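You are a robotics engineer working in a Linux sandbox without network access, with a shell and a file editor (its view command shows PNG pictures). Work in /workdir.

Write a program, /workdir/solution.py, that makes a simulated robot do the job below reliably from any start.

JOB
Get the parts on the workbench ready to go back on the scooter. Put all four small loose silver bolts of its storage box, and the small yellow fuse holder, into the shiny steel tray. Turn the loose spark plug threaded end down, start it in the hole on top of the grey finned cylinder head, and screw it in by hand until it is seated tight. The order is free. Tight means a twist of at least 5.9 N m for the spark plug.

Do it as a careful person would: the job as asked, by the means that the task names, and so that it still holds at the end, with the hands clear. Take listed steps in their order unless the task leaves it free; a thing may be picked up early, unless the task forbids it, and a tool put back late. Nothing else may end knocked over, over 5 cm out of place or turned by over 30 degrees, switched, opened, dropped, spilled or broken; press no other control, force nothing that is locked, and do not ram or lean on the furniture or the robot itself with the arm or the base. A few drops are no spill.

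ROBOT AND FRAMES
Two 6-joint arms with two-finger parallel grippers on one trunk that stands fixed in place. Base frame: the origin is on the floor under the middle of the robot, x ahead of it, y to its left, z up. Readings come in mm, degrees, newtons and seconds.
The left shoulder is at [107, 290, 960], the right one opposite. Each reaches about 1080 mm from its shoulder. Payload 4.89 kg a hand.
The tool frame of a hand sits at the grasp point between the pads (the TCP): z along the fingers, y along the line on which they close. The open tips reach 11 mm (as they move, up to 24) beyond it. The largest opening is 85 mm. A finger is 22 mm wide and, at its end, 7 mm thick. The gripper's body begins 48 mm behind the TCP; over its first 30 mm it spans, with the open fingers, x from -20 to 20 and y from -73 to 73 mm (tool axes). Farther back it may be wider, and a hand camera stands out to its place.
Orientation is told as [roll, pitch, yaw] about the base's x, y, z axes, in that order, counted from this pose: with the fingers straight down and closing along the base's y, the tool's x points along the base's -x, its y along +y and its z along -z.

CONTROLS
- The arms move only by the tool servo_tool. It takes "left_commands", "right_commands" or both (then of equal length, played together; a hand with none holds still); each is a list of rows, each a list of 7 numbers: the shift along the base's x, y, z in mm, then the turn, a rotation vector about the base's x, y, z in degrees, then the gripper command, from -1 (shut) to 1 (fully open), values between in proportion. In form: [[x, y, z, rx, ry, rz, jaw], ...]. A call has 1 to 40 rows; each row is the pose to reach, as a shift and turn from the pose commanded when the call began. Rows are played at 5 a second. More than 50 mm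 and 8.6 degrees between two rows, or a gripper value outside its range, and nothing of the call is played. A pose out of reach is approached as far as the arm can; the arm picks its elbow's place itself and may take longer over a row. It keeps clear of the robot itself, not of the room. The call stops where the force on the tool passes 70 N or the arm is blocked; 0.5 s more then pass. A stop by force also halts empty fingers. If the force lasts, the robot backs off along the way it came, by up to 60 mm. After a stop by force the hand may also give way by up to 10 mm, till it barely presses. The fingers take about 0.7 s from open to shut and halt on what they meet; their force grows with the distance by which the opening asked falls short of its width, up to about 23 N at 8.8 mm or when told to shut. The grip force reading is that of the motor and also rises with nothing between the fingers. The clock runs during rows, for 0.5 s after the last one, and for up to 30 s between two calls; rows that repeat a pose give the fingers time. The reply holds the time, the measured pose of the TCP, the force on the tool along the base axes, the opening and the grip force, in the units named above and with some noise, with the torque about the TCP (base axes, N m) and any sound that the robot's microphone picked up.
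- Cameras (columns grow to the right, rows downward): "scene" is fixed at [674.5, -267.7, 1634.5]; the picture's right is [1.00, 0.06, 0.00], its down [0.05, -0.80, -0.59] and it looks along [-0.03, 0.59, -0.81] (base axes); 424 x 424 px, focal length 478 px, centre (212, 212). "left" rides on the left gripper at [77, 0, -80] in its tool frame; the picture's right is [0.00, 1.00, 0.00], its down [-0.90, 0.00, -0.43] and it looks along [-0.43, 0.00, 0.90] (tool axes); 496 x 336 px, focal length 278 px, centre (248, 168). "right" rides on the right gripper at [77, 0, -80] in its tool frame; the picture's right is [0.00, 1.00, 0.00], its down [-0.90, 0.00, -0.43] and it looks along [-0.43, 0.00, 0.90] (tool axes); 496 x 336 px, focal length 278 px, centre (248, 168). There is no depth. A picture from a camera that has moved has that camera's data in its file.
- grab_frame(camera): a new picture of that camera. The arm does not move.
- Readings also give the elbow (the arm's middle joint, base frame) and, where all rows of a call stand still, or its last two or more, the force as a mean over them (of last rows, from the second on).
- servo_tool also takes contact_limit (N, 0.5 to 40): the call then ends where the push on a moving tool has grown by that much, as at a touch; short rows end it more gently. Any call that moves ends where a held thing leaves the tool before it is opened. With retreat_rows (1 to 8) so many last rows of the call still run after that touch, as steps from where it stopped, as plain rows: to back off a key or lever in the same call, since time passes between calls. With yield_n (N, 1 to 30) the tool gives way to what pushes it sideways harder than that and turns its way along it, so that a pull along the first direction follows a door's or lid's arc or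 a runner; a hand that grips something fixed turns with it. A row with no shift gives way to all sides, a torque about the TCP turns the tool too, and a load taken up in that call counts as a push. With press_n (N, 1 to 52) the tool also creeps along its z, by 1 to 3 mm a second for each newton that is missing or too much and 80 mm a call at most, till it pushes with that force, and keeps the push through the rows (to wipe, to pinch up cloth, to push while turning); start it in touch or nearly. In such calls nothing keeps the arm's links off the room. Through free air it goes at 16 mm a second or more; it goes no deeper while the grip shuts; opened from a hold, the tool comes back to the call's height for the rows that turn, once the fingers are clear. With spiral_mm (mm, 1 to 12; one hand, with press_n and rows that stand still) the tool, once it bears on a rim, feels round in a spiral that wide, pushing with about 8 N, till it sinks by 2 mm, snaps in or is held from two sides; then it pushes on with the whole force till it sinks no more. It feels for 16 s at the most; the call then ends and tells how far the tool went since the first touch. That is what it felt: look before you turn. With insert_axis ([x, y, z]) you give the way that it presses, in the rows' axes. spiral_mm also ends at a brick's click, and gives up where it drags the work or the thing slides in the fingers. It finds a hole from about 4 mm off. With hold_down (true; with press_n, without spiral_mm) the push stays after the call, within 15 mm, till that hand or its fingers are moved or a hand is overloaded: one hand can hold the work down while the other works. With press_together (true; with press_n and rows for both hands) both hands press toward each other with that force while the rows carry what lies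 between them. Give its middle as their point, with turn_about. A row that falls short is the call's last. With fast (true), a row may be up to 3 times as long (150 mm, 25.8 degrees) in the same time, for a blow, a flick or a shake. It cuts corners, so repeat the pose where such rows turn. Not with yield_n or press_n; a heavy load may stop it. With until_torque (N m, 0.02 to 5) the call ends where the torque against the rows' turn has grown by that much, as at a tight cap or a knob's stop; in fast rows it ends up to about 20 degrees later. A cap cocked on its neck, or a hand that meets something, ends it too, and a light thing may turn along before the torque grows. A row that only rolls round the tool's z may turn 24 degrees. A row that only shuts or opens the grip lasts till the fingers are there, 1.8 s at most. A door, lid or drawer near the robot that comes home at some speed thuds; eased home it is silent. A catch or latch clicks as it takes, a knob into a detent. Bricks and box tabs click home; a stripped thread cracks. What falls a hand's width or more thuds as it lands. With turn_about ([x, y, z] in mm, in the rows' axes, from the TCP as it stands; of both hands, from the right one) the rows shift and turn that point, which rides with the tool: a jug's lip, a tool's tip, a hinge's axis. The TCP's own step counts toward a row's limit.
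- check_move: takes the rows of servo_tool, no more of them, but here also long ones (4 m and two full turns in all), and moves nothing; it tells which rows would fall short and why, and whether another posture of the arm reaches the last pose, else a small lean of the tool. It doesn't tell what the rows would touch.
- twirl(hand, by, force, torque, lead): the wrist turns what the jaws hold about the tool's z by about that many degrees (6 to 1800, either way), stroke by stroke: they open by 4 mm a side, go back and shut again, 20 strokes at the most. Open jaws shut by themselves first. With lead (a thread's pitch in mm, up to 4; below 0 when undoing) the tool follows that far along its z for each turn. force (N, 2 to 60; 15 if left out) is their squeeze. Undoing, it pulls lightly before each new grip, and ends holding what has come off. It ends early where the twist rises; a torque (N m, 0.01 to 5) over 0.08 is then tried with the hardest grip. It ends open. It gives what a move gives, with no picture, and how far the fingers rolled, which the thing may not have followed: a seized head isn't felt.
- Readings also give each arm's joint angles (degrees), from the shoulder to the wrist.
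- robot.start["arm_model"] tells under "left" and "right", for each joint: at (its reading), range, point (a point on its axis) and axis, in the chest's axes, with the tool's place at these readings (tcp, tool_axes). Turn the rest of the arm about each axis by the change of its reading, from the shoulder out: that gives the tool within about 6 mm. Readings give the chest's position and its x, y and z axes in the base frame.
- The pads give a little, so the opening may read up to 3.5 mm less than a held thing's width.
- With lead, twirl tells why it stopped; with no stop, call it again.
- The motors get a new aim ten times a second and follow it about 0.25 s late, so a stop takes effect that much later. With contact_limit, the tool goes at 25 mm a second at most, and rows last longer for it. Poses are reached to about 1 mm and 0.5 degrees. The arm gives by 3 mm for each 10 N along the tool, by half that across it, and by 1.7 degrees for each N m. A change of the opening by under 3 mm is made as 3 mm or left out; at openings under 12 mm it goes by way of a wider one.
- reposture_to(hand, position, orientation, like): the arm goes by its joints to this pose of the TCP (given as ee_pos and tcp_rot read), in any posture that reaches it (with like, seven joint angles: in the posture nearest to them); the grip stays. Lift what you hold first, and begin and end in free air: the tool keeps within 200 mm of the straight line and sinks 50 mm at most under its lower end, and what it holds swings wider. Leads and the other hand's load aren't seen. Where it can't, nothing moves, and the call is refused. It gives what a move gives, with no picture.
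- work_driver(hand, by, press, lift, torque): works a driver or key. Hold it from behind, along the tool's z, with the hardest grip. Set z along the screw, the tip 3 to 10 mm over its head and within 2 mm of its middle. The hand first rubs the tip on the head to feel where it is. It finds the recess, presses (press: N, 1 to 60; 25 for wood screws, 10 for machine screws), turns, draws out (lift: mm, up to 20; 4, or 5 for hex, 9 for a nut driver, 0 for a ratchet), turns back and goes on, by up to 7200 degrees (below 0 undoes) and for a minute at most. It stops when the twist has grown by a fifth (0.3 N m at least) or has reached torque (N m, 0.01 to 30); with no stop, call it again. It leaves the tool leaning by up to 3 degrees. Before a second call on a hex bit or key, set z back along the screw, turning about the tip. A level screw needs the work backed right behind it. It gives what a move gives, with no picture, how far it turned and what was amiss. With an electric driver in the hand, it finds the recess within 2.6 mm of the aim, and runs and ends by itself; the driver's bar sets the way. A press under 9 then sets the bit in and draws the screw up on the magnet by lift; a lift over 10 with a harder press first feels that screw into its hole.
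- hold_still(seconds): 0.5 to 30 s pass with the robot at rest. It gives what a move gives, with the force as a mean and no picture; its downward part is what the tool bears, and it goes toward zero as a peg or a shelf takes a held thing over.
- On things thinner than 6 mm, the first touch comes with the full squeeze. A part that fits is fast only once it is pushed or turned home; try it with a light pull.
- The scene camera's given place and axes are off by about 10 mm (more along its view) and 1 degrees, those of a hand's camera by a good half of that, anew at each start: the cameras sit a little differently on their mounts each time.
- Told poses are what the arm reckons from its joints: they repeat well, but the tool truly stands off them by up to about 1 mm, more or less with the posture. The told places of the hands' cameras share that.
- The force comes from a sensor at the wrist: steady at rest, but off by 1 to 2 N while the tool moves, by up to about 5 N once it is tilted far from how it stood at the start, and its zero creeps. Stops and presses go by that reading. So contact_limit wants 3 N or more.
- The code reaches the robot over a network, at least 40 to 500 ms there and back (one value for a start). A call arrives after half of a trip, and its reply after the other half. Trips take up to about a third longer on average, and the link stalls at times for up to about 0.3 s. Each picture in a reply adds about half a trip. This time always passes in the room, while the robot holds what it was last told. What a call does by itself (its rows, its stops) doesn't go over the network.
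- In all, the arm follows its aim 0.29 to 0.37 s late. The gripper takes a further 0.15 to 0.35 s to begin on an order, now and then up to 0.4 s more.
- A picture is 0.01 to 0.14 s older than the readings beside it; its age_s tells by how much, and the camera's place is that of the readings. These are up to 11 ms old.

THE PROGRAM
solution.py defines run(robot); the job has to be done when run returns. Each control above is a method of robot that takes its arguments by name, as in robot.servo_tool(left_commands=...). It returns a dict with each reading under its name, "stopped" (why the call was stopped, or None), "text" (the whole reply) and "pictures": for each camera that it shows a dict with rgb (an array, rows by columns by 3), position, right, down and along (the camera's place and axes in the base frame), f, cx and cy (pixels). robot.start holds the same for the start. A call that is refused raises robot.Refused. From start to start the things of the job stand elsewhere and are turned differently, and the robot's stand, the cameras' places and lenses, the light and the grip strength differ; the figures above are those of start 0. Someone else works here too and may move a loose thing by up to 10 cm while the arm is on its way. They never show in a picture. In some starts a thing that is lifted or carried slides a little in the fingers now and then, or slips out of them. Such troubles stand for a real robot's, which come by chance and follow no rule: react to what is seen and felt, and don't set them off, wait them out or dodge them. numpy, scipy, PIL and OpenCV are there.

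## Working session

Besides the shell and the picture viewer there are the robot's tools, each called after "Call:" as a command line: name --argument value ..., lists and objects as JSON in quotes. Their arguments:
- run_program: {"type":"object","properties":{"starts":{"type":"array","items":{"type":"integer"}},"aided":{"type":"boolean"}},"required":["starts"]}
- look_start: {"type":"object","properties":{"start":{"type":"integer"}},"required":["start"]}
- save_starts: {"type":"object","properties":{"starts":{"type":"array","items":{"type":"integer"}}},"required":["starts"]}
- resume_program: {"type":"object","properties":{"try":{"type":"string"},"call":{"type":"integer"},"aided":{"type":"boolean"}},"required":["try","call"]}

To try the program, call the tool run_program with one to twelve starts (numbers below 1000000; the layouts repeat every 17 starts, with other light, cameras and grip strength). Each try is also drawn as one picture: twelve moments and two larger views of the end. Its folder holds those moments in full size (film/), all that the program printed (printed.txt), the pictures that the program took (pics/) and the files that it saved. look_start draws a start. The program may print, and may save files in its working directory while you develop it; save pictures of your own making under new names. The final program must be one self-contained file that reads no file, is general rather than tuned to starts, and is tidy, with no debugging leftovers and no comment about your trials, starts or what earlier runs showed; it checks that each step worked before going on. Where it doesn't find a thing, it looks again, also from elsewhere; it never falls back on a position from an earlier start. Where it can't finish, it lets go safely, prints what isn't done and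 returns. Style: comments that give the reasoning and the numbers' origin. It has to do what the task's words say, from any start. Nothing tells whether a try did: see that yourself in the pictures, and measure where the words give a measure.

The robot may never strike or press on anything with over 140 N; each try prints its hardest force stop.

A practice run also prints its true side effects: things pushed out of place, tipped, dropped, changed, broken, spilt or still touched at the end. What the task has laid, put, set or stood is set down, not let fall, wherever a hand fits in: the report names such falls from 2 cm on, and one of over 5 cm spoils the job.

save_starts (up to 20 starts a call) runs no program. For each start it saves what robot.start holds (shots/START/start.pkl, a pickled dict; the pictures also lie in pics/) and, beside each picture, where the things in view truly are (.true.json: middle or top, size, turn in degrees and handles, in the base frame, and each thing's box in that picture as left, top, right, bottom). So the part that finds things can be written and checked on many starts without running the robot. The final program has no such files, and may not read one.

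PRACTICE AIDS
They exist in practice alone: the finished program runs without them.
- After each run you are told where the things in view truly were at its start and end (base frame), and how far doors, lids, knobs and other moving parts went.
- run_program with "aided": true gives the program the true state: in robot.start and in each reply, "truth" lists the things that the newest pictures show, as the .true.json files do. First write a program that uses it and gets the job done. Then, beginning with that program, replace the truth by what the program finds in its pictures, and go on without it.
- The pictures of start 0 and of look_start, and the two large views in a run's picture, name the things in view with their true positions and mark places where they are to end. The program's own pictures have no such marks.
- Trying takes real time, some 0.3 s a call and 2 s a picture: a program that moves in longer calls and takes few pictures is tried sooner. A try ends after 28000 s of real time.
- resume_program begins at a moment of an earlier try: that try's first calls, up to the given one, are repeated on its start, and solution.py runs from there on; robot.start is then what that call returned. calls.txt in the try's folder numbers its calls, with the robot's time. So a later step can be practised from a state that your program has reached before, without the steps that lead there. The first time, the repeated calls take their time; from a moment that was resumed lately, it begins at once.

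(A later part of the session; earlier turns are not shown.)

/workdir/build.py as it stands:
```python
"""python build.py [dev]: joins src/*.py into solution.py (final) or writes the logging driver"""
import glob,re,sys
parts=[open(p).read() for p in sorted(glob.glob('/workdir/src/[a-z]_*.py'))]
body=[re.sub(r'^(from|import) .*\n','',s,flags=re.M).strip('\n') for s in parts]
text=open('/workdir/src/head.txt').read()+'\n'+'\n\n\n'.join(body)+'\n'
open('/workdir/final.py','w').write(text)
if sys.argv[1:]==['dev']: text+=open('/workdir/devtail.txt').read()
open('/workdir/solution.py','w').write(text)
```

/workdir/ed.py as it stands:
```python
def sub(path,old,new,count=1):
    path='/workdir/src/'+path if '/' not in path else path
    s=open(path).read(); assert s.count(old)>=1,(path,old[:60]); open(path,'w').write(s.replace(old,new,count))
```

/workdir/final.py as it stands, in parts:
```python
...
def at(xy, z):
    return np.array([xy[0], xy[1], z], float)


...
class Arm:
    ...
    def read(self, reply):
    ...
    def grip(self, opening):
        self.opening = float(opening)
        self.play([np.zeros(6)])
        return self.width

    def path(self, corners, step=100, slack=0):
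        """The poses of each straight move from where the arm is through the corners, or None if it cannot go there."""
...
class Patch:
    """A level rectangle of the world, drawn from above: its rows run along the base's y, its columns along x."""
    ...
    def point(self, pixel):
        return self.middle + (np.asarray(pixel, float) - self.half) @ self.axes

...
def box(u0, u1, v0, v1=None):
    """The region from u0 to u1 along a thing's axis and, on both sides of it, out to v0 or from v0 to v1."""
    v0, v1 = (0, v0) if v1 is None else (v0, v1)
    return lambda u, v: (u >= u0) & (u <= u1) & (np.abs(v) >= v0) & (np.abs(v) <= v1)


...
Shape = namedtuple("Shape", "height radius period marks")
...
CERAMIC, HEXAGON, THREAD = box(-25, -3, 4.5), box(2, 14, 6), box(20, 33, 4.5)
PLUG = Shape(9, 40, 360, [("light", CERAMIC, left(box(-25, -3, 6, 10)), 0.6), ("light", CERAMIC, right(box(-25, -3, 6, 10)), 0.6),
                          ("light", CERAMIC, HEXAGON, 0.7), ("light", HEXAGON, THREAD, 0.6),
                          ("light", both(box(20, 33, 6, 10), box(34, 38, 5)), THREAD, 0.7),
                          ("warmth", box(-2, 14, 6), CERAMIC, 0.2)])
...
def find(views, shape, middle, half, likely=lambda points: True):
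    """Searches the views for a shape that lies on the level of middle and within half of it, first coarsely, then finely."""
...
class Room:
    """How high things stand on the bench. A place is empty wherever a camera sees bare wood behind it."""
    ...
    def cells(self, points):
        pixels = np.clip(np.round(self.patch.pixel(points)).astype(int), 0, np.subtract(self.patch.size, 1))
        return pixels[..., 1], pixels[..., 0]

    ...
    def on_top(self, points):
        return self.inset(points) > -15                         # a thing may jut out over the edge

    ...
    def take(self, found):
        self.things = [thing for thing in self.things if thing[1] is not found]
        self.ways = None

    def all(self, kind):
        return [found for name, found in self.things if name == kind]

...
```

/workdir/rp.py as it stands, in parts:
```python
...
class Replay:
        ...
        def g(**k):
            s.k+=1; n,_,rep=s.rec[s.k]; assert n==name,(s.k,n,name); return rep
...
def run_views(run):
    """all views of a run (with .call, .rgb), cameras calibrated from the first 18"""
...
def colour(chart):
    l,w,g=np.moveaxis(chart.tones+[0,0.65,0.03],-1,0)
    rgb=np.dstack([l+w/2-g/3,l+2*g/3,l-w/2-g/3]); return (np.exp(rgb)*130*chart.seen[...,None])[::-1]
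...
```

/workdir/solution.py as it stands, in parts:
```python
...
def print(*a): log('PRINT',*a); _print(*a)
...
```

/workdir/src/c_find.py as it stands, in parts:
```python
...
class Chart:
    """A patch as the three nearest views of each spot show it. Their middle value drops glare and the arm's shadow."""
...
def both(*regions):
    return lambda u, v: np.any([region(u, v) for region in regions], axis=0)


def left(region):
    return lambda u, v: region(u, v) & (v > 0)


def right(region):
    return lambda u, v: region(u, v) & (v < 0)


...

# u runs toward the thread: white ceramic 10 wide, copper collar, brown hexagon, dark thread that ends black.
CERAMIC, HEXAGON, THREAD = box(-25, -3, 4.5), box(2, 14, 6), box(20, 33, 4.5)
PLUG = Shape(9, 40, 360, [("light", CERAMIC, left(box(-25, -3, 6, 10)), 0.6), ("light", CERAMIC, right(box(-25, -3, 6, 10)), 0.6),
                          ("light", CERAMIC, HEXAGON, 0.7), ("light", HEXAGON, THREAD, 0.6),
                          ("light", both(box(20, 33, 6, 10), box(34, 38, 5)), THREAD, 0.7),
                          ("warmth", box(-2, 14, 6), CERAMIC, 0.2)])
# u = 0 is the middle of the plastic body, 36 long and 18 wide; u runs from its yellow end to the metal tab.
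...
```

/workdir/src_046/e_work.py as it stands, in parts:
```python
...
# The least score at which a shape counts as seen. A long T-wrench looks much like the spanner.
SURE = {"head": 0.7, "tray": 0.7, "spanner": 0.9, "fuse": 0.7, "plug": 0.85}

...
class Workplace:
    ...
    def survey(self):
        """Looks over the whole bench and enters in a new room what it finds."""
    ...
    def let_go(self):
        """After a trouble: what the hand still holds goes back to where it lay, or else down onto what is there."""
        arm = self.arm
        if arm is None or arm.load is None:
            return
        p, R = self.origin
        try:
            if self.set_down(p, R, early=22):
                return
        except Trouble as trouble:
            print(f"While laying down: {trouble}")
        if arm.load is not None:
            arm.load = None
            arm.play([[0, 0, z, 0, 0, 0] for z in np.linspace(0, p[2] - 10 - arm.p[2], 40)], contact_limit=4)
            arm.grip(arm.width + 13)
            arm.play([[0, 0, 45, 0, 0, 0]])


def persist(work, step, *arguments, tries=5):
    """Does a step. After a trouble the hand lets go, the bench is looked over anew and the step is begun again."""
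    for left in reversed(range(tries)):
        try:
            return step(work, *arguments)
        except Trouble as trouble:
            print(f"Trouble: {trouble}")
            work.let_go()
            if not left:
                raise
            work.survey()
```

```bash
cd /workdir && grep -ah "examine plug" runs/0[34]*/log.txt | grep -a -- "->" | sed 's/.*-> F(\([0-9.]*\).*/\1/' | sort -n | uniq -c | tr '\n' ';'; echo; grep -ah "survey" runs/04*/log.txt | grep -ao "'plug', 'F([0-9.]*" | sed 's/.*(//' | sort -n | uniq -c | tr '\n' ';'; echo; cat dm.py | head -30; ls rooms; ls *.py
```

```text
      1 1.00;      2 1.01;      1 1.03;      4 1.04;      1 1.05;      6 1.06;      5 1.08;      4 1.09;      7 1.10;      4 1.11;      2 1.12;      2 1.13;      5 1.14;      3 1.15;      1 1.16;      1 1.17;      1 1.24;
import sys,pickle,cv2,numpy as np,glob
def load(n):
    return pickle.load(open(glob.glob(f'/workdir/runs/01[567]_start{n}/data.pkl')[0],'rb'))
ALL=[0,6,13,18,19,20,21,22,24,25,26,27,28,29,31,32,33,34,9,16,12]
def sheet(ims,cols,out,labels=None,scale=1):
    ims=[np.ascontiguousarray(cv2.resize(np.clip(i,0,255).astype(np.uint8),None,fx=scale,fy=scale,interpolation=cv2.INTER_CUBIC if scale>1 else cv2.INTER_AREA)) for i in ims]
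    ims=[i if i.ndim==3 else cv2.cvtColor(i,cv2.COLOR_GRAY2RGB) for i in ims]
    if labels:
        for i,l in zip(ims,labels): cv2.putText(i,str(l),(3,13),0,0.45,(255,255,0),1)
    h=max(i.shape[0] for i in ims); w=max(i.shape[1] for i in ims)
    ims=[cv2.copyMakeBorder(i,0,h-i.shape[0],0,w-i.shape[1],0) for i in ims]
    while len(ims)%cols: ims.append(np.zeros_like(ims[0]))
    cv2.imwrite(out,np.vstack([np.hstack(ims[r:r+cols]) for r in range(0,len(ims),cols)])[...,::-1])
sys.path.insert(0,'/workdir/src')
np.set_printoptions(precision=2,suppress=True,linewidth=160)
def views(n,tags=None):
    from b_views import View,Camera
    d=load(n); bench,M=pickle.load(open('/workdir/cal.pkl','rb'))[n]
    C={s:Camera() for s in M}; V=[]
    for s in d['shots']:
        v=View(s['pic'],C[s['side']],s['width']); v.shot=s; v.rgb=s['pic']['rgb'].astype(np.float32); V.append(v)
    for s in C: C[s].mount[:]=M[s]; C[s].learn_wood([v for v in V if v.camera is C[s] and v.shot['tag'] in('survey','calib')])
    return d,bench,[v for v in V if tags is None or v.shot['tag'] in tags]
def things(d,name): return [t for t in d['T'] if t['name']==name]
034_start13.pkl
034_start6.pkl
035_start1.pkl
035_start2.pkl
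035_start3.pkl
035_start4.pkl
035_start5.pkl
035_start7.pkl
036_start10.pkl
036_start11.pkl
036_start12.pkl
036_start14.pkl
036_start15.pkl
036_start16.pkl
036_start8.pkl
036_start9.pkl
build.py
dev.py
devlog.py
dm.py
ed.py
exp1.py
exp2.py
final.py
mkrooms.py
mksight.py
mont.py
rp.py
show.py
solution.py
t_b.py
t_bolt.py
t_c.py
t_cal.py
t_f.py
t_h.py
t_m.py
t_mos.py
t_q.py
t_r.py
t_s.py
t_t.py
t_u.py
t_v.py
t_w.py
t_x.py
t_y.py
```

```bash
cd /workdir && cat > t_e.py <<'E'
from rp import *
from c_find import *
V,b,m,T=run_views('048_start74')
ims=[]
for c in [226,219.5],[418,230]:
    ims.append(colour(Chart(V[:22],Patch([*c,b+9],60,0.3))))
    v=[v for v in V if (v.call in(99,98,100) if c[0]<300 else v.call in (197,198))]
    ims.append(colour(Chart(v[-1:],Patch([*c,b+9],60,0.3))))
cv2.imwrite('/tmp/e.png',np.clip(np.hstack(ims),0,255)[...,::-1].astype(np.uint8))
E
python t_e.py
```

```text
(no output)
```

View /tmp/e.png

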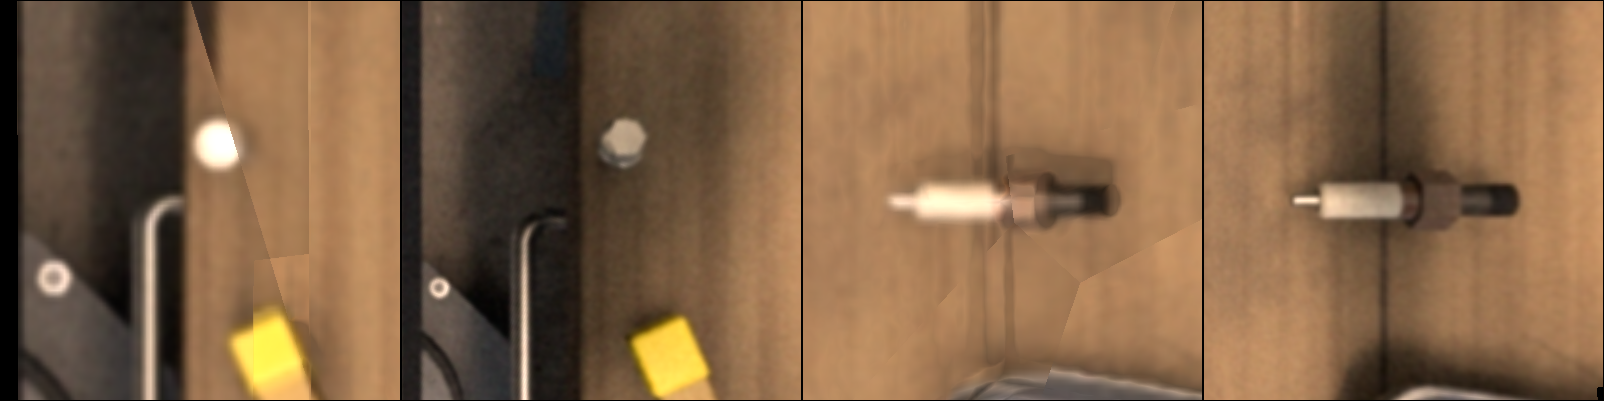

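```bash
cd /workdir && grep -ah "examine plug" runs/0[34]*/log.txt | grep -a -e '->' | sed 's/.*-> F(\([0-9.]*\).*/\1/' | sort -n | uniq -c | tr '\n' ';'; echo;  cat t_f.py; cat mksight.py
```

```text
from dm import *; from c_find import *
import time
SH={'spark plug':(PLUG,90,0),'fuse holder':(FUSE,0,-14),'parts tray':(TRAY,0,0),'plug spanner':(SPANNER,90,0),'cylinder head':(HOLE,0,0)}
names=[k for k in SH if any(a in k for a in sys.argv[1:])] or list(SH)
for n in ALL:
    d,bench,V=views(n); line=f'{n:2d}'
    S=[v for v in V if v.shot['tag'] in('survey','calib')]
    for name in names:
        sh,dy,du=SH[name]; 
        if not things(d,name): line+=' none'; continue
        t=things(d,name)[-1]; c=np.array(t['centre'])+du*heading(t['yaw'])
        t0=time.time(); f=find(S,sh,np.array([600,50,bench]),(420,650)); t0=time.time()-t0
        line+=f" | {name[:7]} {f.score:.2f} d={np.linalg.norm((f.point-c)[:2]):.1f} a={wrap(f.yaw-t['yaw']-dy,sh.period):.0f} {t0:.0f}s;"
        for v in [v for v in V if v.shot['tag']==name][:2]:
            f=find([v],sh,at(c,bench),40); line+=f" {f.score:.2f} {np.linalg.norm((f.point-c)[:2]):.1f} {wrap(f.yaw-t['yaw']-dy,sh.period):.0f};"
    print(line,flush=True)
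from t_w import *
import sys
part=int(sys.argv[1]); out=[]
runs=sorted(os.path.basename(p) for p in glob.glob('runs/03[2-6]*'))[part::2]
for run in runs:
    if not os.path.exists(f'runs/{run}/rec.pkl') or 'survey' not in open(f'runs/{run}/log.txt').read(): continue
    S,b,m=sweeps(run)
    for k,(V,T) in enumerate(S):
        if len(V)<18 or k>1 or 'cylinder head' not in T: continue
        room=Room(V,b,m); h=T['cylinder head'][0]; room.put('head',Found(1,at(h['centre'],b),h['yaw']+90))
        sight=[grey_spots(Chart([v],Patch(v.lift(v.K[:2,2],b+9),420,1.2)),room.inset) for v in V]
        rows=[]
        for i,found in enumerate(sight):
            for s in found:
                if not room.vacant(s.point): continue
                vis=[j for j,v in enumerate(V) if v.draw(Patch(s.point,12,12),v.tones)[1].any()]
                rows.append((i,s,np.linalg.norm(s.point-V[i].pose()[0]),vis))
        out.append((f'{run}.{k}',T,sight,rows,[v.pose()[0] for v in V])); print(run,k,flush=True)
pickle.dump(out,open(f'sight{part}.pkl','wb'))
```

```bash
cd /workdir && cat > t_p.py <<'E'
from rp import *
from e_work import *
import os,re
NEW=Shape(9,40,360,[("light", CERAMIC, half(box(-25, -3, 6, 10)), 0.6) for half in (left,right)]
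  +[("light", half(box(20, 33, 6.5, 11)), THREAD, 0.7) for half in (left,right)]
  +[("light", CERAMIC, HEXAGON, 0.7), ("light", HEXAGON, THREAD, 0.6),("light", box(34, 39, 5), THREAD, 0.7),("warmth", box(-2, 14, 6), CERAMIC, 0.2)])
runs=sorted(os.path.basename(p) for p in glob.glob('runs/04[4-8]*'))[int(sys.argv[1])::2]
for run in runs:
    log=open(f'runs/{run}/log.txt').read()
    if 'survey' not in log: continue
    V,b,m,T=run_views(run)
    if 'spark plug' not in T: continue
    c=np.array(T['spark plug'][0]['centre'],float); room=Room(V[:22],b,m)
    line=run
    for sh in PLUG,NEW:
        t=find(V[:22],sh,at(c,b),15); f=find(V[:22],sh,np.array([650,0,b]),(450,650),lambda P:room.on_top(P)&~room.bulky[room.cells(P)]&(np.linalg.norm((P-c)[...,:2],axis=-1)>45))
        line+=f' | {t.score:.2f} false {f.score:.2f} {f.point[:2]}'
        for e,pt in re.findall(r'#(\d+) examine plug .*-> F\([\d.]+ \[([^\]]*)\]',log)[:2]:
            v=[v for v in V if v.call<=int(e)][-1]; g=find([v],sh,at([float(x) for x in pt.split()],b),15); line+=f' {g.score:.2f}'
    print(line,flush=True)
E
(python t_p.py 0 > p0.txt 2>&1 &) ; timeout 570 python t_p.py 1 > p1.txt 2>&1; cat p0.txt p1.txt | sort
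```

```text
044_start11 | 1.06 false 0.79 [738. 171.] | 1.08 false 0.69 [737.5 203.5]
044_start39 | 1.04 false 0.88 [997.5 478.5] | 1.05 false 0.87 [998.5 476.5]
044_start40 | 1.13 false 1.24 [224.5 219.5] | 1.14 false 1.22 [224.5 219.5]
044_start47 | 1.15 false 0.94 [941.  165.5] | 1.16 false 0.78 [940.5 169.5]
045_start42 | 1.14 false 0.78 [787.5 255.5] | 1.13 false 0.73 [787. 236.]
045_start43 | 1.06 false 0.86 [ 951.  -641.5] | 1.07 false 0.79 [939. 566.]
045_start47 | 1.14 false 0.96 [940.5 165.5] | 1.17 false 0.83 [940.5 172.5]
045_start49 | 1.09 false 0.89 [939.5  38. ] | 1.10 false 0.81 [968.   32.5]
045_start50 | 1.13 false 0.75 [788.  254.5] | 1.13 false 0.69 [ 579.  -476.5]
045_start51 | 1.10 false 0.86 [762.  638.5] | 1.13 false 0.78 [1043.5  229.5]
046_start52 | 1.12 false 0.85 [838.  400.5] | 1.14 false 0.75 [803.  286.5]
046_start53 | 1.09 false 0.87 [838.5 260.5] | 1.11 false 0.71 [846. 296.]
046_start55 | 1.09 false 0.84 [838.5 263.5] | 1.11 false 0.73 [838.5 284. ]
046_start57 | 1.07 false 1.10 [224.5 221.5] | 1.07 false 1.06 [225. 224.]
046_start58 | 1.13 false 0.88 [788.5 344.5] | 1.14 false 0.74 [796. 356.]
046_start59 | 1.12 false 0.72 [787.5 239. ] | 1.14 false 0.64 [787.5 239.5]
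046_start60 | 1.14 false 0.83 [ 952.5 -642.5] | 1.16 false 0.80 [224. 162.]
046_start61 | 1.08 false 0.88 [1044.  -261.5] | 1.08 false 0.81 [1043. -261.]
046_start62 | 1.03 false 0.82 [744.5 195. ] | 1.06 false 0.74 [744.5 205.5]
046_start63 | 1.11 false 0.83 [1057.  137.] | 1.12 false 0.75 [1004.5   33.5]
047_start54 | 1.08 false 0.98 [1072. -267.] | 1.09 false 0.94 [1072.5 -267.5]
047_start63 | 1.10 false 0.77 [663.5 532. ] | 1.12 false 0.71 [718.  417.5]
047_start65 | 1.01 false 0.78 [839.5 502.5] | 1.01 false 0.74 [839.5 503.5]
```

```bash
cd /workdir && pkill -f t_p.py; grep -ah "examine  plug" runs/0[34]*/log.txt | grep -a -e '->' | sed 's/.*-> F(\([0-9.]*\).*/\1/' | sort -n | uniq -c | tr -s ' ' | tr '\n' ';'; echo
python - <<'E'
s=open('t_p.py').read()
s=s.replace('''+[("light", half(box(20, 33, 6.5, 11)), THREAD, 0.7) for half in (left,right)]''','''+[("light", half(box(20, 33, 6.5, 11)), THREAD, 0.7) for half in (left,right)]+[("warmth", half(box(20, 36, 6.5, 14)), CERAMIC, 0.2) for half in (left,right)]''')
s=s.replace("examine plug","examine  plug").replace("for sh in PLUG,NEW:","for sh in NEW,:").replace("glob.glob('runs/04[4-8]*')","glob.glob('runs/04[46]*_start[45]*')+glob.glob('runs/048*')")
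open('t_p.py','w').write(s)
E
(timeout 560 python t_p.py 0 > p0.txt 2>&1 &) ; timeout 560 python t_p.py 1 > p1.txt 2>&1; sleep 5; cat p0.txt p1.txt | sort
```

```text
 1 0.86; 1 1.00; 1 1.02; 1 1.05; 3 1.10; 3 1.11; 2 1.12; 3 1.13; 14 1.14; 6 1.15; 8 1.16; 4 1.17; 8 1.18; 6 1.19; 7 1.20; 6 1.21; 8 1.22; 2 1.23; 4 1.24; 2 1.25; 2 1.28; 1 1.31; 1 1.33;
044_start40 | 1.17 false 1.16 [224.5 220.5] 1.22 1.29
044_start47 | 1.19 false 0.82 [941. 210.] 1.23
046_start52 | 1.15 false 0.79 [838. 403.] 1.25
046_start53 | 1.12 false 0.71 [838.5 305.5] 1.24
046_start55 | 1.15 false 0.71 [839.  264.5] 1.23
046_start57 | 1.11 false 0.94 [224.  222.5] 1.16 1.19
046_start58 | 1.19 false 0.84 [796.  356.5] 1.21
046_start59 | 1.16 false 0.66 [788.  256.5] 1.25
048_start71 | 1.09 false 0.82 [1074. -266.] 1.20
048_start72 | 1.16 false 0.68 [838. 265.] 1.25
048_start73 | 1.21 false 0.82 [794.5 455.5] 1.22
048_start74 | 1.11 false 0.88 [212. 165.] 0.49 1.21
048_start75 | 1.18 false 0.83 [794.5 355. ] 1.21
048_start76 | 1.10 false 0.74 [1041.   265.5] 1.19
048_start77 | 1.14 false 0.79 [937.5 541.5] 1.18 1.25
048_start78 | 1.07 false 0.93 [1045.5 -250.5] 1.27 1.22
048_start79 | 1.15 false 0.76 [743.5 205.5] 1.23 1.21
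048_start80 | 1.05 false 0.76 [661.5 524.5] 1.18
048_start81 | 1.17 false 0.75 [1092.  -302.5] 1.19
048_start82 | 1.12 false 0.70 [838.5 506.5] 1.23
```

```bash
cd /workdir && cat ed.py && cat > /tmp/ed1.py <<'E'
import sys; sys.path.insert(0,'/workdir')
from ed import sub
sub('c_find.py','''PLUG = Shape(9, 40, 360, [("light", CERAMIC, left(box(-25, -3, 6, 10)), 0.6), ("light", CERAMIC, right(box(-25, -3, 6, 10)), 0.6),
                          ("light", CERAMIC, HEXAGON, 0.7), ("light", HEXAGON, THREAD, 0.6),
                          ("light", both(box(20, 33, 6, 10), box(34, 38, 5)), THREAD, 0.7),
                          ("warmth", box(-2, 14, 6), CERAMIC, 0.2)])''','''PLUG = Shape(9, 40, 360, [("light", CERAMIC, half(box(-25, -3, 6, 10)), 0.6) for half in (left, right)]
             + [("light", half(box(20, 33, 6.5, 11)), THREAD, 0.7) for half in (left, right)]
             + [("warmth", half(box(20, 36, 6.5, 14)), CERAMIC, 0.2) for half in (left, right)]
             + [("light", CERAMIC, HEXAGON, 0.7), ("light", HEXAGON, THREAD, 0.6), ("light", box(34, 39, 5), THREAD, 0.7),
                ("warmth", box(-2, 14, 6), CERAMIC, 0.2)])''')
sub('c_find.py','''# u runs toward the thread: white ceramic 10 wide, copper collar, brown hexagon, dark thread that ends black.''','''# u runs toward the thread: white ceramic 10 wide, copper collar, brown hexagon, dark thread that ends black.
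# Wood has to lie on both sides of the thread, or the dark beyond the bench's edge would pass for it.''')
sub('e_work.py','"plug": 0.85}','"plug": 0.9}')
sub('e_work.py','''        if arm is None or arm.load is None:
            return
        p, R = self.origin''','''        if arm is None:
            return
        if arm.load is None:
            arm.grip(max(arm.opening, 12))                      # the robot stops for a lost load till the fingers open
            return
        p, R = self.origin''')
sub('e_work.py','''    for left in reversed(range(tries)):
        try:
            return step(work, *arguments)
        except Trouble as trouble:
            print(f"Trouble: {trouble}")
            work.let_go()
            if not left:
                raise
            work.survey()
''','''    for attempt in range(1, tries + 1):
        try:
            if attempt > 1:
                work.survey()
            return step(work, *arguments)
        except Trouble as trouble:
            print(f"Trouble: {trouble}")
            work.let_go()
            if attempt == tries:
                raise
''')
E
python /tmp/ed1.py; grep -n "def stow_all" -A34 src/f_parts.py
```

```text
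def sub(path,old,new,count=1):
    path='/workdir/src/'+path if '/' not in path else path
    s=open(path).read(); assert s.count(old)>=1,(path,old[:60]); open(path,'w').write(s.replace(old,new,count))
69:def stow_all(work, kind, wanted, layout):
70-    """Puts so many parts of one kind into the tray; returns how many are left."""
71-    slots, slipped_in, troubles, vain, tray_seen = list(SLOTS[kind]), 0, 0, 0, False
72-    while wanted and troubles < 10 and vain < 3:
73-        try:
74-            if not (work.room.all(kind) and work.room.all("tray")):
75-                # What slipped out over the tray, and is not on the bench when that is looked over again, lies in the tray.
76-                if vain and wanted <= slipped_in and work.room.all("tray"):
77-                    return 0
78-                vain += 1
79-                work.survey()
80-                continue
81-            tray, part = work.known("tray"), work.known(kind)
82-            # There are only so many, so the least sure of the others are something else.
83-            for other in sorted(work.room.all(kind), key=lambda other: -other.score)[wanted + max(vain - 1, 0):]:
84-                work.room.take(other)
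85-            work.use(work.nearest(part.point, tray.point)[0])
86-            if not tray_seen:
87-                work.examine("tray", tray)
88-            stow(work, kind, part, slots, layout)
89-            wanted, vain, tray_seen = wanted - 1, 0, True
90-        except Trouble as trouble:
91-            print(f"With the {kind}: {trouble}")
92-            troubles, tray_seen = troubles + 1, False
93-            work.let_go()
94-            if isinstance(trouble, Lost):
95-                slipped_in += inside(work.known("tray"), rim(-60, 15), work.arm.p)
96-                vain = 1
97-                work.survey()
98-    return wanted
99-
100-
101-def tidy_up(work):
102-    """Puts the fuse holder into the tray, as its metal tab would pass for a bolt, and then the bolts. Returns what is not done."""
103-    layout = persist(work, lambda work: work.known("tray").yaw)
```

```bash
cd /workdir && cat > /tmp/ed1.py <<'E'
import sys; sys.path.insert(0,'/workdir')
from ed import sub
sub('e_work.py','''        if arm is None:
            return
        if arm.load is None:
            arm.grip(max(arm.opening, 12))                      # the robot stops for a lost load till the fingers open
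            return
        p, R = self.origin''','''        if arm is None or arm.opening:
            return
        if arm.load is None:
            arm.grip(arm.width + 13)                            # shut on the screwed-in plug, or on nothing after a slip
            return
        p, R = self.origin''')
sub('f_parts.py','''                vain += 1
                work.survey()
                continue''','''                work.survey()
                vain += 1
                continue''')
sub('f_parts.py','''                vain = 1
                work.survey()
''','''                vain = 0
                for other in work.room.all(kind):               # it may have hit them, so all are looked for anew
                    work.room.take(other)
''')
E
python /tmp/ed1.py; grep -n "arm.load = \|\.opening = \|\.grip(" src/*.py
```

```text
src/a_motion.py:140:        self.opening = 85.0
src/a_motion.py:168:        self.opening = float(opening)
src/e_work.py:174:            arm.grip(85)
src/e_work.py:213:        arm.opening = option.opening
src/e_work.py:220:            arm.grip(widths[1])
src/e_work.py:222:        width = arm.grip(0)
src/e_work.py:224:            arm.grip(option.opening)
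src/e_work.py:245:        arm.load = None
src/e_work.py:246:        arm.grip(arm.width + 13)
src/e_work.py:256:            arm.grip(arm.width + 13)                            # shut on the screwed-in plug, or on nothing after a slip
src/e_work.py:265:            arm.load = None
src/e_work.py:267:            arm.grip(arm.width + 13)
src/g_plug.py:66:    arm.load = np.vstack([arm.load, arm.load + SLIDE * hold.axes[:, 0]])
src/g_plug.py:171:    arm.load = None
src/g_plug.py:173:    arm.grip(32)
src/g_plug.py:184:    arm.grip(0)
src/g_plug.py:189:    arm.grip(28)
src/g_plug.py:230:            if not 14 < arm.grip(0) < 20:
src/g_plug.py:239:            arm.grip(28)
src/g_plug.py:242:                arm.grip(0)
src/g_plug.py:244:                arm.grip(28)
src/h_spanner.py:105:    yaw, arm.load = yaw_of(hold, arm.R), None
src/h_spanner.py:106:    arm.grip(40)
src/h_spanner.py:124:    arm.opening = 85
src/h_spanner.py:148:    arm.opening = 40
src/h_spanner.py:152:    if 9 < arm.grip(0) < 15:
src/h_spanner.py:153:        arm.load = np.vstack([hold.foot + (SPANNER_OUTLINE + [slid - MOUTH, 0, 0]) @ hold.axes.T for slid in (0, SLIDE)])
src/h_spanner.py:157:    arm.load = None
src/h_spanner.py:158:    arm.grip(40)
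```

```bash
cd /workdir && python build.py dev && python -c "import ast;ast.parse(open('solution.py').read())" && rm -rf src_048 && cp -r src src_048
```

```text
(no output)
```

Call:
run_program --starts '[83,84,85,86,87,88,89,90,91,92,93,94]' --aided true

```text
start 83: the program ran to its end; ended at 1136 s after 640 calls; force stops 0; side effects: none; picture: runs/049_start83/film.png
truly, at the start (base frame, mm): box bolt middle [400.0, 43.0, 807.0], turned -93.0 degrees; parts tray middle [500.0, 130.0, 812.0], turned -90.0 degrees; box bolt middle [370.0, 123.0, 807.0], turned -96.0 degrees; box bolt middle [422.0, 122.0, 811.0], turned -5.0 degrees; box bolt middle [604.0, 249.0, 811.0], turned 89.0 degrees; fuse holder middle [353.0, 267.0, 806.0], turned 42.0 degrees; cylinder head middle [700.0, 220.0, 849.0], turned -90.0 degrees; drive case cover middle [600.0, 469.0, 813.0], turned -90.0 degrees; scooter battery middle [720.0, 0.0, 850.0], turned -15.0 degrees; 8 mm T-wrench middle [615.0, -52.0, 806.0], turned 0.0 degrees; plug spanner middle [790.0, 507.0, 811.0], turned 0.0 degrees; spark plug middle [466.0, 280.0, 808.0], turned -90.0 degrees; air box lid middle [930.0, -70.0, 871.0], turned -90.0 degrees; motor oil bottle middle [960.0, 560.0, 911.0], turned -80.0 degrees
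truly, at the end (base frame, mm): box bolt middle [516.0, 173.0, 811.0], turned 0.0 degrees; parts tray middle [500.0, 130.0, 812.0], turned -90.0 degrees; box bolt middle [520.0, 87.0, 811.0], turned 91.0 degrees; box bolt middle [481.0, 89.0, 815.0], turned -10.0 degrees; box bolt middle [519.0, 133.0, 810.0], turned 80.0 degrees; fuse holder middle [482.0, 153.0, 810.0], turned 89.0 degrees; cylinder head middle [700.0, 220.0, 849.0], turned -90.0 degrees; drive case cover middle [600.0, 469.0, 813.0], turned -90.0 degrees
truly, parts that move: left bench drawer slides from 0 (shut) to 340 (open) mm: 0 at the start, 0 to 0 on the way, 0 at the end
The plug is tight with 7.3 N m.
With the bolt: the fingers closed to 0 mm at [595. 251. 828.]
The job is done.

start 84: the program ran to its end; ended at 850 s after 522 calls; force stops 0; side effects: none; picture: runs/049_start84/film.png
truly, at the start (base frame, mm): box bolt middle [400.0, -257.0, 807.0], turned -93.0 degrees; parts tray middle [481.0, -109.0, 812.0], turned -5.0 degrees; box bolt middle [370.0, -177.0, 807.0], turned -96.0 degrees; box bolt middle [390.0, 33.0, 811.0], turned -148.0 degrees; box bolt middle [461.0, 293.0, 811.0], turned -62.0 degrees; fuse holder middle [376.0, 113.0, 806.0], turned -165.0 degrees; cylinder head middle [700.0, -80.0, 849.0], turned -90.0 degrees; drive case cover middle [600.0, 169.0, 813.0], turned -90.0 degrees; spark plug middle [466.0, -20.0, 808.0], turned -90.0 degrees; scooter battery middle [720.0, -300.0, 850.0], turned -15.0 degrees; 8 mm T-wrench middle [615.0, -352.0, 806.0], turned 0.0 degrees; plug spanner middle [790.0, 207.0, 811.0], turned 0.0 degrees
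truly, at the end (base frame, mm): box bolt middle [438.0, -86.0, 811.0], turned -5.0 degrees; parts tray middle [481.0, -109.0, 812.0], turned -5.0 degrees; box bolt middle [521.0, -130.0, 811.0], turned 176.0 degrees; box bolt middle [522.0, -97.0, 815.0], turned -122.0 degrees; box bolt middle [481.0, -90.0, 815.0], turned -143.0 degrees; fuse holder middle [458.0, -127.0, 810.0], turned 175.0 degrees; cylinder head middle [700.0, -80.0, 849.0], turned -90.0 degrees; 8 mm T-wrench middle [615.0, -352.0, 806.0], turned 0.0 degrees
truly, parts that move: left bench drawer slides from 0 (shut) to 340 (open) mm: 0 at the start, 0 to 0 on the way, 0 at the end
The plug is tight with 7.6 N m.
The job is done.

start 85: the program ran to its end; ended at 909 s after 495 calls; force stops 0; side effects: none; picture: runs/049_start85/film.png
truly, at the start (base frame, mm): box bolt middle [818.0, 31.0, 807.0], turned -48.0 degrees; parts tray middle [827.0, 163.0, 812.0], turned -45.0 degrees; box bolt middle [740.0, 66.0, 807.0], turned -51.0 degrees; box bolt middle [650.0, 39.0, 811.0], turned 18.0 degrees; box bolt middle [598.0, 143.0, 811.0], turned 109.0 degrees; fuse holder middle [812.0, 321.0, 806.0], turned -2.0 degrees; cylinder head middle [905.0, 368.0, 849.0], turned -45.0 degrees; drive case cover middle [658.0, 473.0, 813.0], turned -45.0 degrees; spark plug middle [697.0, 245.0, 808.0], turned -45.0 degrees; plug spanner middle [765.0, 635.0, 811.0], turned 45.0 degrees
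truly, at the end (base frame, mm): box bolt middle [868.0, 146.0, 811.0], turned -45.0 degrees; parts tray middle [827.0, 163.0, 812.0], turned -45.0 degrees; box bolt middle [844.0, 120.0, 811.0], turned 135.0 degrees; box bolt middle [837.0, 173.0, 815.0], turned 96.0 degrees; box bolt middle [807.0, 204.0, 815.0], turned 178.0 degrees; fuse holder middle [796.0, 168.0, 810.0], turned 135.0 degrees; cylinder head middle [905.0, 368.0, 849.0], turned -45.0 degrees
truly, parts that move: left bench drawer slides from 0 (shut) to 340 (open) mm: 0 at the start, 0 to 0 on the way, 0 at the end; right bench drawer slides from 0 (shut) to 340 (open) mm: 0 at the start, 0 to 0 on the way, 0 at the end
The plug is tight with 7.7 N m.
The job is done.

start 86: the program ran to its end; ended at 911 s after 511 calls; force stops 0; side effects: none; picture: runs/049_start86/film.png
truly, at the start (base frame, mm): box bolt middle [450.0, -107.0, 807.0], turned -93.0 degrees; parts tray middle [550.0, -20.0, 812.0], turned -90.0 degrees; box bolt middle [420.0, -27.0, 807.0], turned -96.0 degrees; box bolt middle [331.0, 251.0, 811.0], turned 37.0 degrees; box bolt middle [356.0, 1.0, 811.0], turned -106.0 degrees; fuse holder middle [517.0, 269.0, 806.0], turned 89.0 degrees; cylinder head middle [750.0, 70.0, 849.0], turned -90.0 degrees; 8 mm T-wrench middle [665.0, -202.0, 806.0], turned 0.0 degrees; scooter battery middle [770.0, -150.0, 850.0], turned -15.0 degrees; drive case cover middle [650.0, 319.0, 813.0], turned -90.0 degrees; spark plug middle [516.0, 130.0, 808.0], turned -90.0 degrees
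truly, at the end (base frame, mm): box bolt middle [569.0, -62.0, 811.0], turned -179.0 degrees; parts tray middle [550.0, -20.0, 812.0], turned -90.0 degrees; box bolt middle [533.0, -62.0, 811.0], turned -179.0 degrees; box bolt middle [564.0, -19.0, 815.0], turned 75.0 degrees; box bolt middle [567.0, 22.0, 810.0], turned 163.0 degrees; fuse holder middle [532.0, 2.0, 810.0], turned 90.0 degrees; cylinder head middle [750.0, 70.0, 849.0], turned -90.0 degrees
truly, parts that move: left bench drawer slides from 0 (shut) to 340 (open) mm: 0 at the start, 0 to 0 on the way, 0 at the end
The plug is tight with 7.8 N m.
With the bolt: the fingers closed to 0 mm at [358.   4. 826.]
The job is done.

start 87: the program ran to its end; ended at 1017 s after 595 calls; force stops 0; side effects: none; picture: runs/049_start87/film.png
truly, at the start (base frame, mm): box bolt middle [450.0, -207.0, 807.0], turned -93.0 degrees; parts tray middle [550.0, -120.0, 812.0], turned -90.0 degrees; box bolt middle [420.0, -127.0, 807.0], turned -96.0 degrees; box bolt middle [532.0, 63.0, 811.0], turned -63.0 degrees; box bolt middle [523.0, 240.0, 811.0], turned -27.0 degrees; fuse holder middle [362.0, 91.0, 806.0], turned -15.0 degrees; cylinder head middle [750.0, -30.0, 849.0], turned -90.0 degrees; scooter battery middle [770.0, -250.0, 850.0], turned -15.0 degrees; 8 mm T-wrench middle [665.0, -302.0, 806.0], turned 0.0 degrees; spark plug middle [516.0, 30.0, 808.0], turned -90.0 degrees; drive case cover middle [650.0, 219.0, 813.0], turned -90.0 degrees; plug spanner middle [840.0, 257.0, 811.0], turned 0.0 degrees
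truly, at the end (base frame, mm): box bolt middle [568.0, -160.0, 811.0], turned -91.0 degrees; parts tray middle [550.0, -120.0, 812.0], turned -90.0 degrees; box bolt middle [533.0, -164.0, 811.0], turned 91.0 degrees; box bolt middle [568.0, -81.0, 815.0], turned 1.0 degrees; box bolt middle [564.0, -119.0, 815.0], turned -5.0 degrees; fuse holder middle [532.0, -101.0, 810.0], turned -90.0 degrees; cylinder head middle [750.0, -30.0, 849.0], turned -90.0 degrees
truly, parts that move: left bench drawer slides from 0 (shut) to 340 (open) mm: 0 at the start, 0 to 0 on the way, 0 at the end
The plug is tight with 7.2 N m.
With the bolt: the bolt is not to be seen near [381.  83. 809.]
The job is done.

start 88: the program ran to its end; ended at 812 s after 473 calls; force stops 0; side effects: none; picture: runs/049_start88/film.png
truly, at the start (base frame, mm): box bolt middle [500.0, -257.0, 807.0], turned -93.0 degrees; parts tray middle [600.0, -170.0, 812.0], turned -90.0 degrees; box bolt middle [470.0, -177.0, 807.0], turned -96.0 degrees; box bolt middle [702.0, -153.0, 811.0], turned -160.0 degrees; box bolt middle [532.0, 227.0, 811.0], turned -22.0 degrees; fuse holder middle [454.0, -57.0, 806.0], turned -23.0 degrees; cylinder head middle [800.0, -80.0, 849.0], turned -90.0 degrees; spark plug middle [566.0, -20.0, 808.0], turned -90.0 degrees; 8 mm T-wrench middle [715.0, -352.0, 806.0], turned 0.0 degrees; drive case cover middle [700.0, 169.0, 813.0], turned -90.0 degrees; scooter battery middle [820.0, -300.0, 850.0], turned -15.0 degrees
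truly, at the end (base frame, mm): box bolt middle [616.0, -128.0, 811.0], turned -1.0 degrees; parts tray middle [600.0, -170.0, 812.0], turned -90.0 degrees; box bolt middle [618.0, -212.0, 811.0], turned -179.0 degrees; box bolt middle [580.0, -213.0, 815.0], turned -169.0 degrees; box bolt middle [615.0, -171.0, 815.0], turned -80.0 degrees; fuse holder middle [581.0, -154.0, 810.0], turned -91.0 degrees; cylinder head middle [800.0, -80.0, 849.0], turned -90.0 degrees
truly, parts that move: left bench drawer slides from 0 (shut) to 340 (open) mm: 0 at the start, 0 to 0 on the way, 0 at the end
The plug is tight with 7.5 N m.
The job is done.

start 89: the program ran to its end; ended at 859 s after 490 calls; force stops 0; side effects: none; picture: runs/049_start89/film.png
truly, at the start (base frame, mm): box bolt middle [450.0, -207.0, 807.0], turned -93.0 degrees; parts tray middle [577.0, -92.0, 812.0], turned -177.0 degrees; box bolt middle [420.0, -127.0, 807.0], turned -96.0 degrees; box bolt middle [512.0, 128.0, 811.0], turned 52.0 degrees; box bolt middle [555.0, 221.0, 811.0], turned 156.0 degrees; fuse holder middle [365.0, -166.0, 806.0], turned -82.0 degrees; cylinder head middle [750.0, -30.0, 849.0], turned -90.0 degrees; drive case cover middle [650.0, 219.0, 813.0], turned -90.0 degrees; 8 mm T-wrench middle [665.0, -302.0, 806.0], turned 0.0 degrees; scooter battery middle [770.0, -250.0, 850.0], turned -15.0 degrees; spark plug middle [516.0, 30.0, 808.0], turned -90.0 degrees; plug spanner middle [840.0, 257.0, 811.0], turned 0.0 degrees
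truly, at the end (base frame, mm): box bolt middle [536.0, -111.0, 811.0], turned -176.0 degrees; parts tray middle [577.0, -92.0, 812.0], turned -177.0 degrees; box bolt middle [532.0, -75.0, 811.0], turned 3.0 degrees; box bolt middle [618.0, -110.0, 815.0], turned 94.0 degrees; box bolt middle [577.0, -107.0, 815.0], turned 75.0 degrees; fuse holder middle [596.0, -73.0, 810.0], turned -176.0 degrees; cylinder head middle [750.0, -30.0, 849.0], turned -90.0 degrees
truly, parts that move: left bench drawer slides from 0 (shut) to 340 (open) mm: 0 at the start, 0 to 0 on the way, 0 at the end
The plug is tight with 7.6 N m.
The job is done.

start 90: the program ran to its end; ended at 895 s after 493 calls; force stops 0; side effects: none; picture: runs/049_start90/film.png
truly, at the start (base frame, mm): box bolt middle [400.0, -57.0, 807.0], turned -93.0 degrees; parts tray middle [411.0, -168.0, 812.0], turned 25.0 degrees; box bolt middle [370.0, 23.0, 807.0], turned -96.0 degrees; box bolt middle [308.0, 92.0, 811.0], turned 159.0 degrees; box bolt middle [409.0, 20.0, 811.0], turned -148.0 degrees; fuse holder middle [370.0, 161.0, 806.0], turned -171.0 degrees; cylinder head middle [700.0, 120.0, 849.0], turned -90.0 degrees; scooter battery middle [720.0, -100.0, 850.0], turned -15.0 degrees; 8 mm T-wrench middle [615.0, -152.0, 806.0], turned 0.0 degrees; drive case cover middle [600.0, 369.0, 813.0], turned -90.0 degrees; spark plug middle [466.0, 180.0, 808.0], turned -90.0 degrees; air box lid middle [930.0, -170.0, 871.0], turned -90.0 degrees; air filter box middle [930.0, -150.0, 825.0], turned -90.0 degrees
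truly, at the end (base frame, mm): box bolt middle [362.0, -169.0, 811.0], turned 29.0 degrees; parts tray middle [411.0, -168.0, 812.0], turned 25.0 degrees; box bolt middle [453.0, -166.0, 811.0], turned 26.0 degrees; box bolt middle [419.0, -186.0, 815.0], turned -151.0 degrees; box bolt middle [380.0, -205.0, 815.0], turned -72.0 degrees; fuse holder middle [421.0, -144.0, 810.0], turned -155.0 degrees; cylinder head middle [700.0, 120.0, 849.0], turned -90.0 degrees; drive case cover middle [600.0, 369.0, 813.0], turned -90.0 degrees
truly, parts that move: left bench drawer slides from 0 (shut) to 340 (open) mm: 0 at the start, 0 to 0 on the way, 0 at the end; right bench drawer slides from 0 (shut) to 340 (open) mm: 0 at the start, 0 to 0 on the way, 0 at the end
The plug is tight with 7.7 N m.
The job is done.

start 91: the program ran to its end; ended at 1105 s after 533 calls; force stops 0; side effects: none; picture: runs/049_start91/film.png
truly, at the start (base frame, mm): box bolt middle [350.0, -7.0, 807.0], turned -93.0 degrees; parts tray middle [472.0, 115.0, 812.0], turned -9.0 degrees; box bolt middle [320.0, 73.0, 807.0], turned -96.0 degrees; box bolt middle [301.0, 116.0, 811.0], turned 21.0 degrees; box bolt middle [230.0, 236.0, 811.0], turned 61.0 degrees; fuse holder middle [254.0, 153.0, 806.0], turned -66.0 degrees; cylinder head middle [650.0, 170.0, 849.0], turned -90.0 degrees; drive case cover middle [550.0, 419.0, 813.0], turned -90.0 degrees; scooter battery middle [670.0, -50.0, 850.0], turned -15.0 degrees; 8 mm T-wrench middle [565.0, -102.0, 806.0], turned 0.0 degrees; spark plug middle [416.0, 230.0, 808.0], turned -90.0 degrees; plug spanner middle [740.0, 457.0, 811.0], turned 0.0 degrees
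truly, at the end (base frame, mm): box bolt middle [512.0, 128.0, 811.0], turned -97.0 degrees; parts tray middle [472.0, 115.0, 812.0], turned -9.0 degrees; box bolt middle [509.0, 89.0, 812.0], turned 131.0 degrees; box bolt middle [432.0, 144.0, 815.0], turned -22.0 degrees; box bolt middle [473.0, 133.0, 815.0], turned 7.0 degrees; fuse holder middle [447.0, 100.0, 810.0], turned -9.0 degrees; cylinder head middle [650.0, 170.0, 849.0], turned -90.0 degrees; drive case cover middle [550.0, 419.0, 813.0], turned -90.0 degrees
truly, parts that move: left bench drawer slides from 0 (shut) to 340 (open) mm: 0 at the start, 0 to 0 on the way, 0 at the end
The plug is tight with 7.7 N m.
With the fuse: the fingers closed to 0 mm at [246. 173. 825.]
The job is done.

start 92: the program ran to its end; ended at 826 s after 479 calls; force stops 0; side effects: none; picture: runs/049_start92/film.png
truly, at the start (base frame, mm): box bolt middle [400.0, -157.0, 807.0], turned -93.0 degrees; parts tray middle [500.0, -70.0, 812.0], turned -90.0 degrees; box bolt middle [370.0, -77.0, 807.0], turned -96.0 degrees; box bolt middle [454.0, -184.0, 811.0], turned -119.0 degrees; box bolt middle [478.0, 31.0, 811.0], turned 112.0 degrees; fuse holder middle [330.0, 172.0, 806.0], turned 99.0 degrees; cylinder head middle [700.0, 20.0, 849.0], turned -90.0 degrees; drive case cover middle [600.0, 269.0, 813.0], turned -90.0 degrees; spark plug middle [466.0, 80.0, 808.0], turned -90.0 degrees; plug spanner middle [790.0, 307.0, 811.0], turned 0.0 degrees; scooter battery middle [720.0, -200.0, 850.0], turned -15.0 degrees; 8 mm T-wrench middle [615.0, -252.0, 806.0], turned 0.0 degrees; funnel middle [940.0, 200.0, 862.0], turned -90.0 degrees; measuring jug middle [940.0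, 0.0, 872.0], turned -90.0 degrees; motor oil bottle middle [960.0, 360.0, 911.0], turned -80.0 degrees
truly, at the end (base frame, mm): box bolt middle [519.0, -72.0, 811.0], turned 91.0 degrees; parts tray middle [500.0, -70.0, 812.0], turned -90.0 degrees; box bolt middle [519.0, -28.0, 811.0], turned -179.0 degrees; box bolt middle [518.0, -115.0, 815.0], turned -73.0 degrees; box bolt middle [481.0, -116.0, 815.0], turned 111.0 degrees; fuse holder middle [482.0, -48.0, 810.0], turned 90.0 degrees; cylinder head middle [700.0, 20.0, 849.0], turned -90.0 degrees
truly, parts that move: left bench drawer slides from 0 (shut) to 340 (open) mm: 0 at the start, 0 to 0 on the way, 0 at the end
The plug is tight with 7.8 N m.
The job is done.

start 93: the program ran to its end; ended at 830 s after 486 calls; force stops 0; side effects: none; picture: runs/049_start93/film.png
truly, at the start (base frame, mm): box bolt middle [400.0, -257.0, 807.0], turned -93.0 degrees; parts tray middle [500.0, -170.0, 812.0], turned -90.0 degrees; box bolt middle [370.0, -177.0, 807.0], turned -96.0 degrees; box bolt middle [505.0, 53.0, 811.0], turned 142.0 degrees; box bolt middle [318.0, 133.0, 811.0], turned 99.0 degrees; fuse holder middle [286.0, -21.0, 806.0], turned -90.0 degrees; cylinder head middle [700.0, -80.0, 849.0], turned -90.0 degrees; drive case cover middle [600.0, 169.0, 813.0], turned -90.0 degrees; scooter battery middle [720.0, -300.0, 850.0], turned -15.0 degrees; 8 mm T-wrench middle [615.0, -352.0, 806.0], turned 0.0 degrees; spark plug middle [466.0, -20.0, 808.0], turned -90.0 degrees; plug spanner middle [790.0, 207.0, 811.0], turned 0.0 degrees
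truly, at the end (base frame, mm): box bolt middle [518.0, -213.0, 811.0], turned -180.0 degrees; parts tray middle [500.0, -170.0, 812.0], turned -90.0 degrees; box bolt middle [483.0, -213.0, 811.0], turned -180.0 degrees; box bolt middle [516.0, -130.0, 815.0], turned 107.0 degrees; box bolt middle [516.0, -172.0, 815.0], turned 32.0 degrees; fuse holder middle [482.0, -150.0, 810.0], turned -90.0 degrees; cylinder head middle [700.0, -80.0, 849.0], turned -90.0 degrees; 8 mm T-wrench middle [615.0, -352.0, 806.0], turned 0.0 degrees
truly, parts that move: left bench drawer slides from 0 (shut) to 340 (open) mm: 0 at the start, 0 to 0 on the way, 0 at the end
The plug is tight with 7.2 N m.
The job is done.

start 94: the program ran to its end; ended at 1233 s after 694 calls; force stops 0; side effects: none; picture: runs/049_start94/film.png
truly, at the start (base frame, mm): box bolt middle [350.0, -7.0, 807.0], turned -93.0 degrees; parts tray middle [450.0, 80.0, 812.0], turned -90.0 degrees; box bolt middle [320.0, 73.0, 807.0], turned -96.0 degrees; box bolt middle [313.0, 286.0, 811.0], turned -168.0 degrees; box bolt middle [307.0, 248.0, 811.0], turned 31.0 degrees; fuse holder middle [339.0, 390.0, 806.0], turned -80.0 degrees; cylinder head middle [650.0, 170.0, 849.0], turned -90.0 degrees; scooter battery middle [670.0, -50.0, 850.0], turned -15.0 degrees; 8 mm T-wrench middle [565.0, -102.0, 806.0], turned 0.0 degrees; drive case cover middle [550.0, 419.0, 813.0], turned -90.0 degrees; spark plug middle [416.0, 230.0, 808.0], turned -90.0 degrees; air box lid middle [880.0, -120.0, 871.0], turned -90.0 degrees; plug spanner middle [740.0, 457.0, 811.0], turned 0.0 degrees; measuring jug middle [890.0, 150.0, 872.0], turned -90.0 degrees; air filter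 box middle [880.0, -100.0, 825.0], turned -90.0 degrees; motor oil bottle middle [910.0, 510.0, 911.0], turned -80.0 degrees
truly, at the end (base frame, mm): box bolt middle [430.0, 35.0, 811.0], turned 91.0 degrees; parts tray middle [450.0, 79.0, 812.0], turned -90.0 degrees; box bolt middle [469.0, 39.0, 811.0], turned -89.0 degrees; box bolt middle [465.0, 79.0, 815.0], turned -139.0 degrees; box bolt middle [465.0, 121.0, 815.0], turned 98.0 degrees; fuse holder middle [433.0, 96.0, 810.0], turned -89.0 degrees; cylinder head middle [650.0, 170.0, 849.0], turned -90.0 degrees; drive case cover middle [550.0, 419.0, 813.0], turned -90.0 degrees
truly, parts that move: left bench drawer slides from 0 (shut) to 340 (open) mm: 0 at the start, 0 to 0 on the way, 0 at the end
Trouble: it slipped out of the left hand at [425. 224. 866.]
Trouble: it slipped out of the left hand at [733. 450. 891.]
The plug is tight with 7.5 N m.
The job is done.
```

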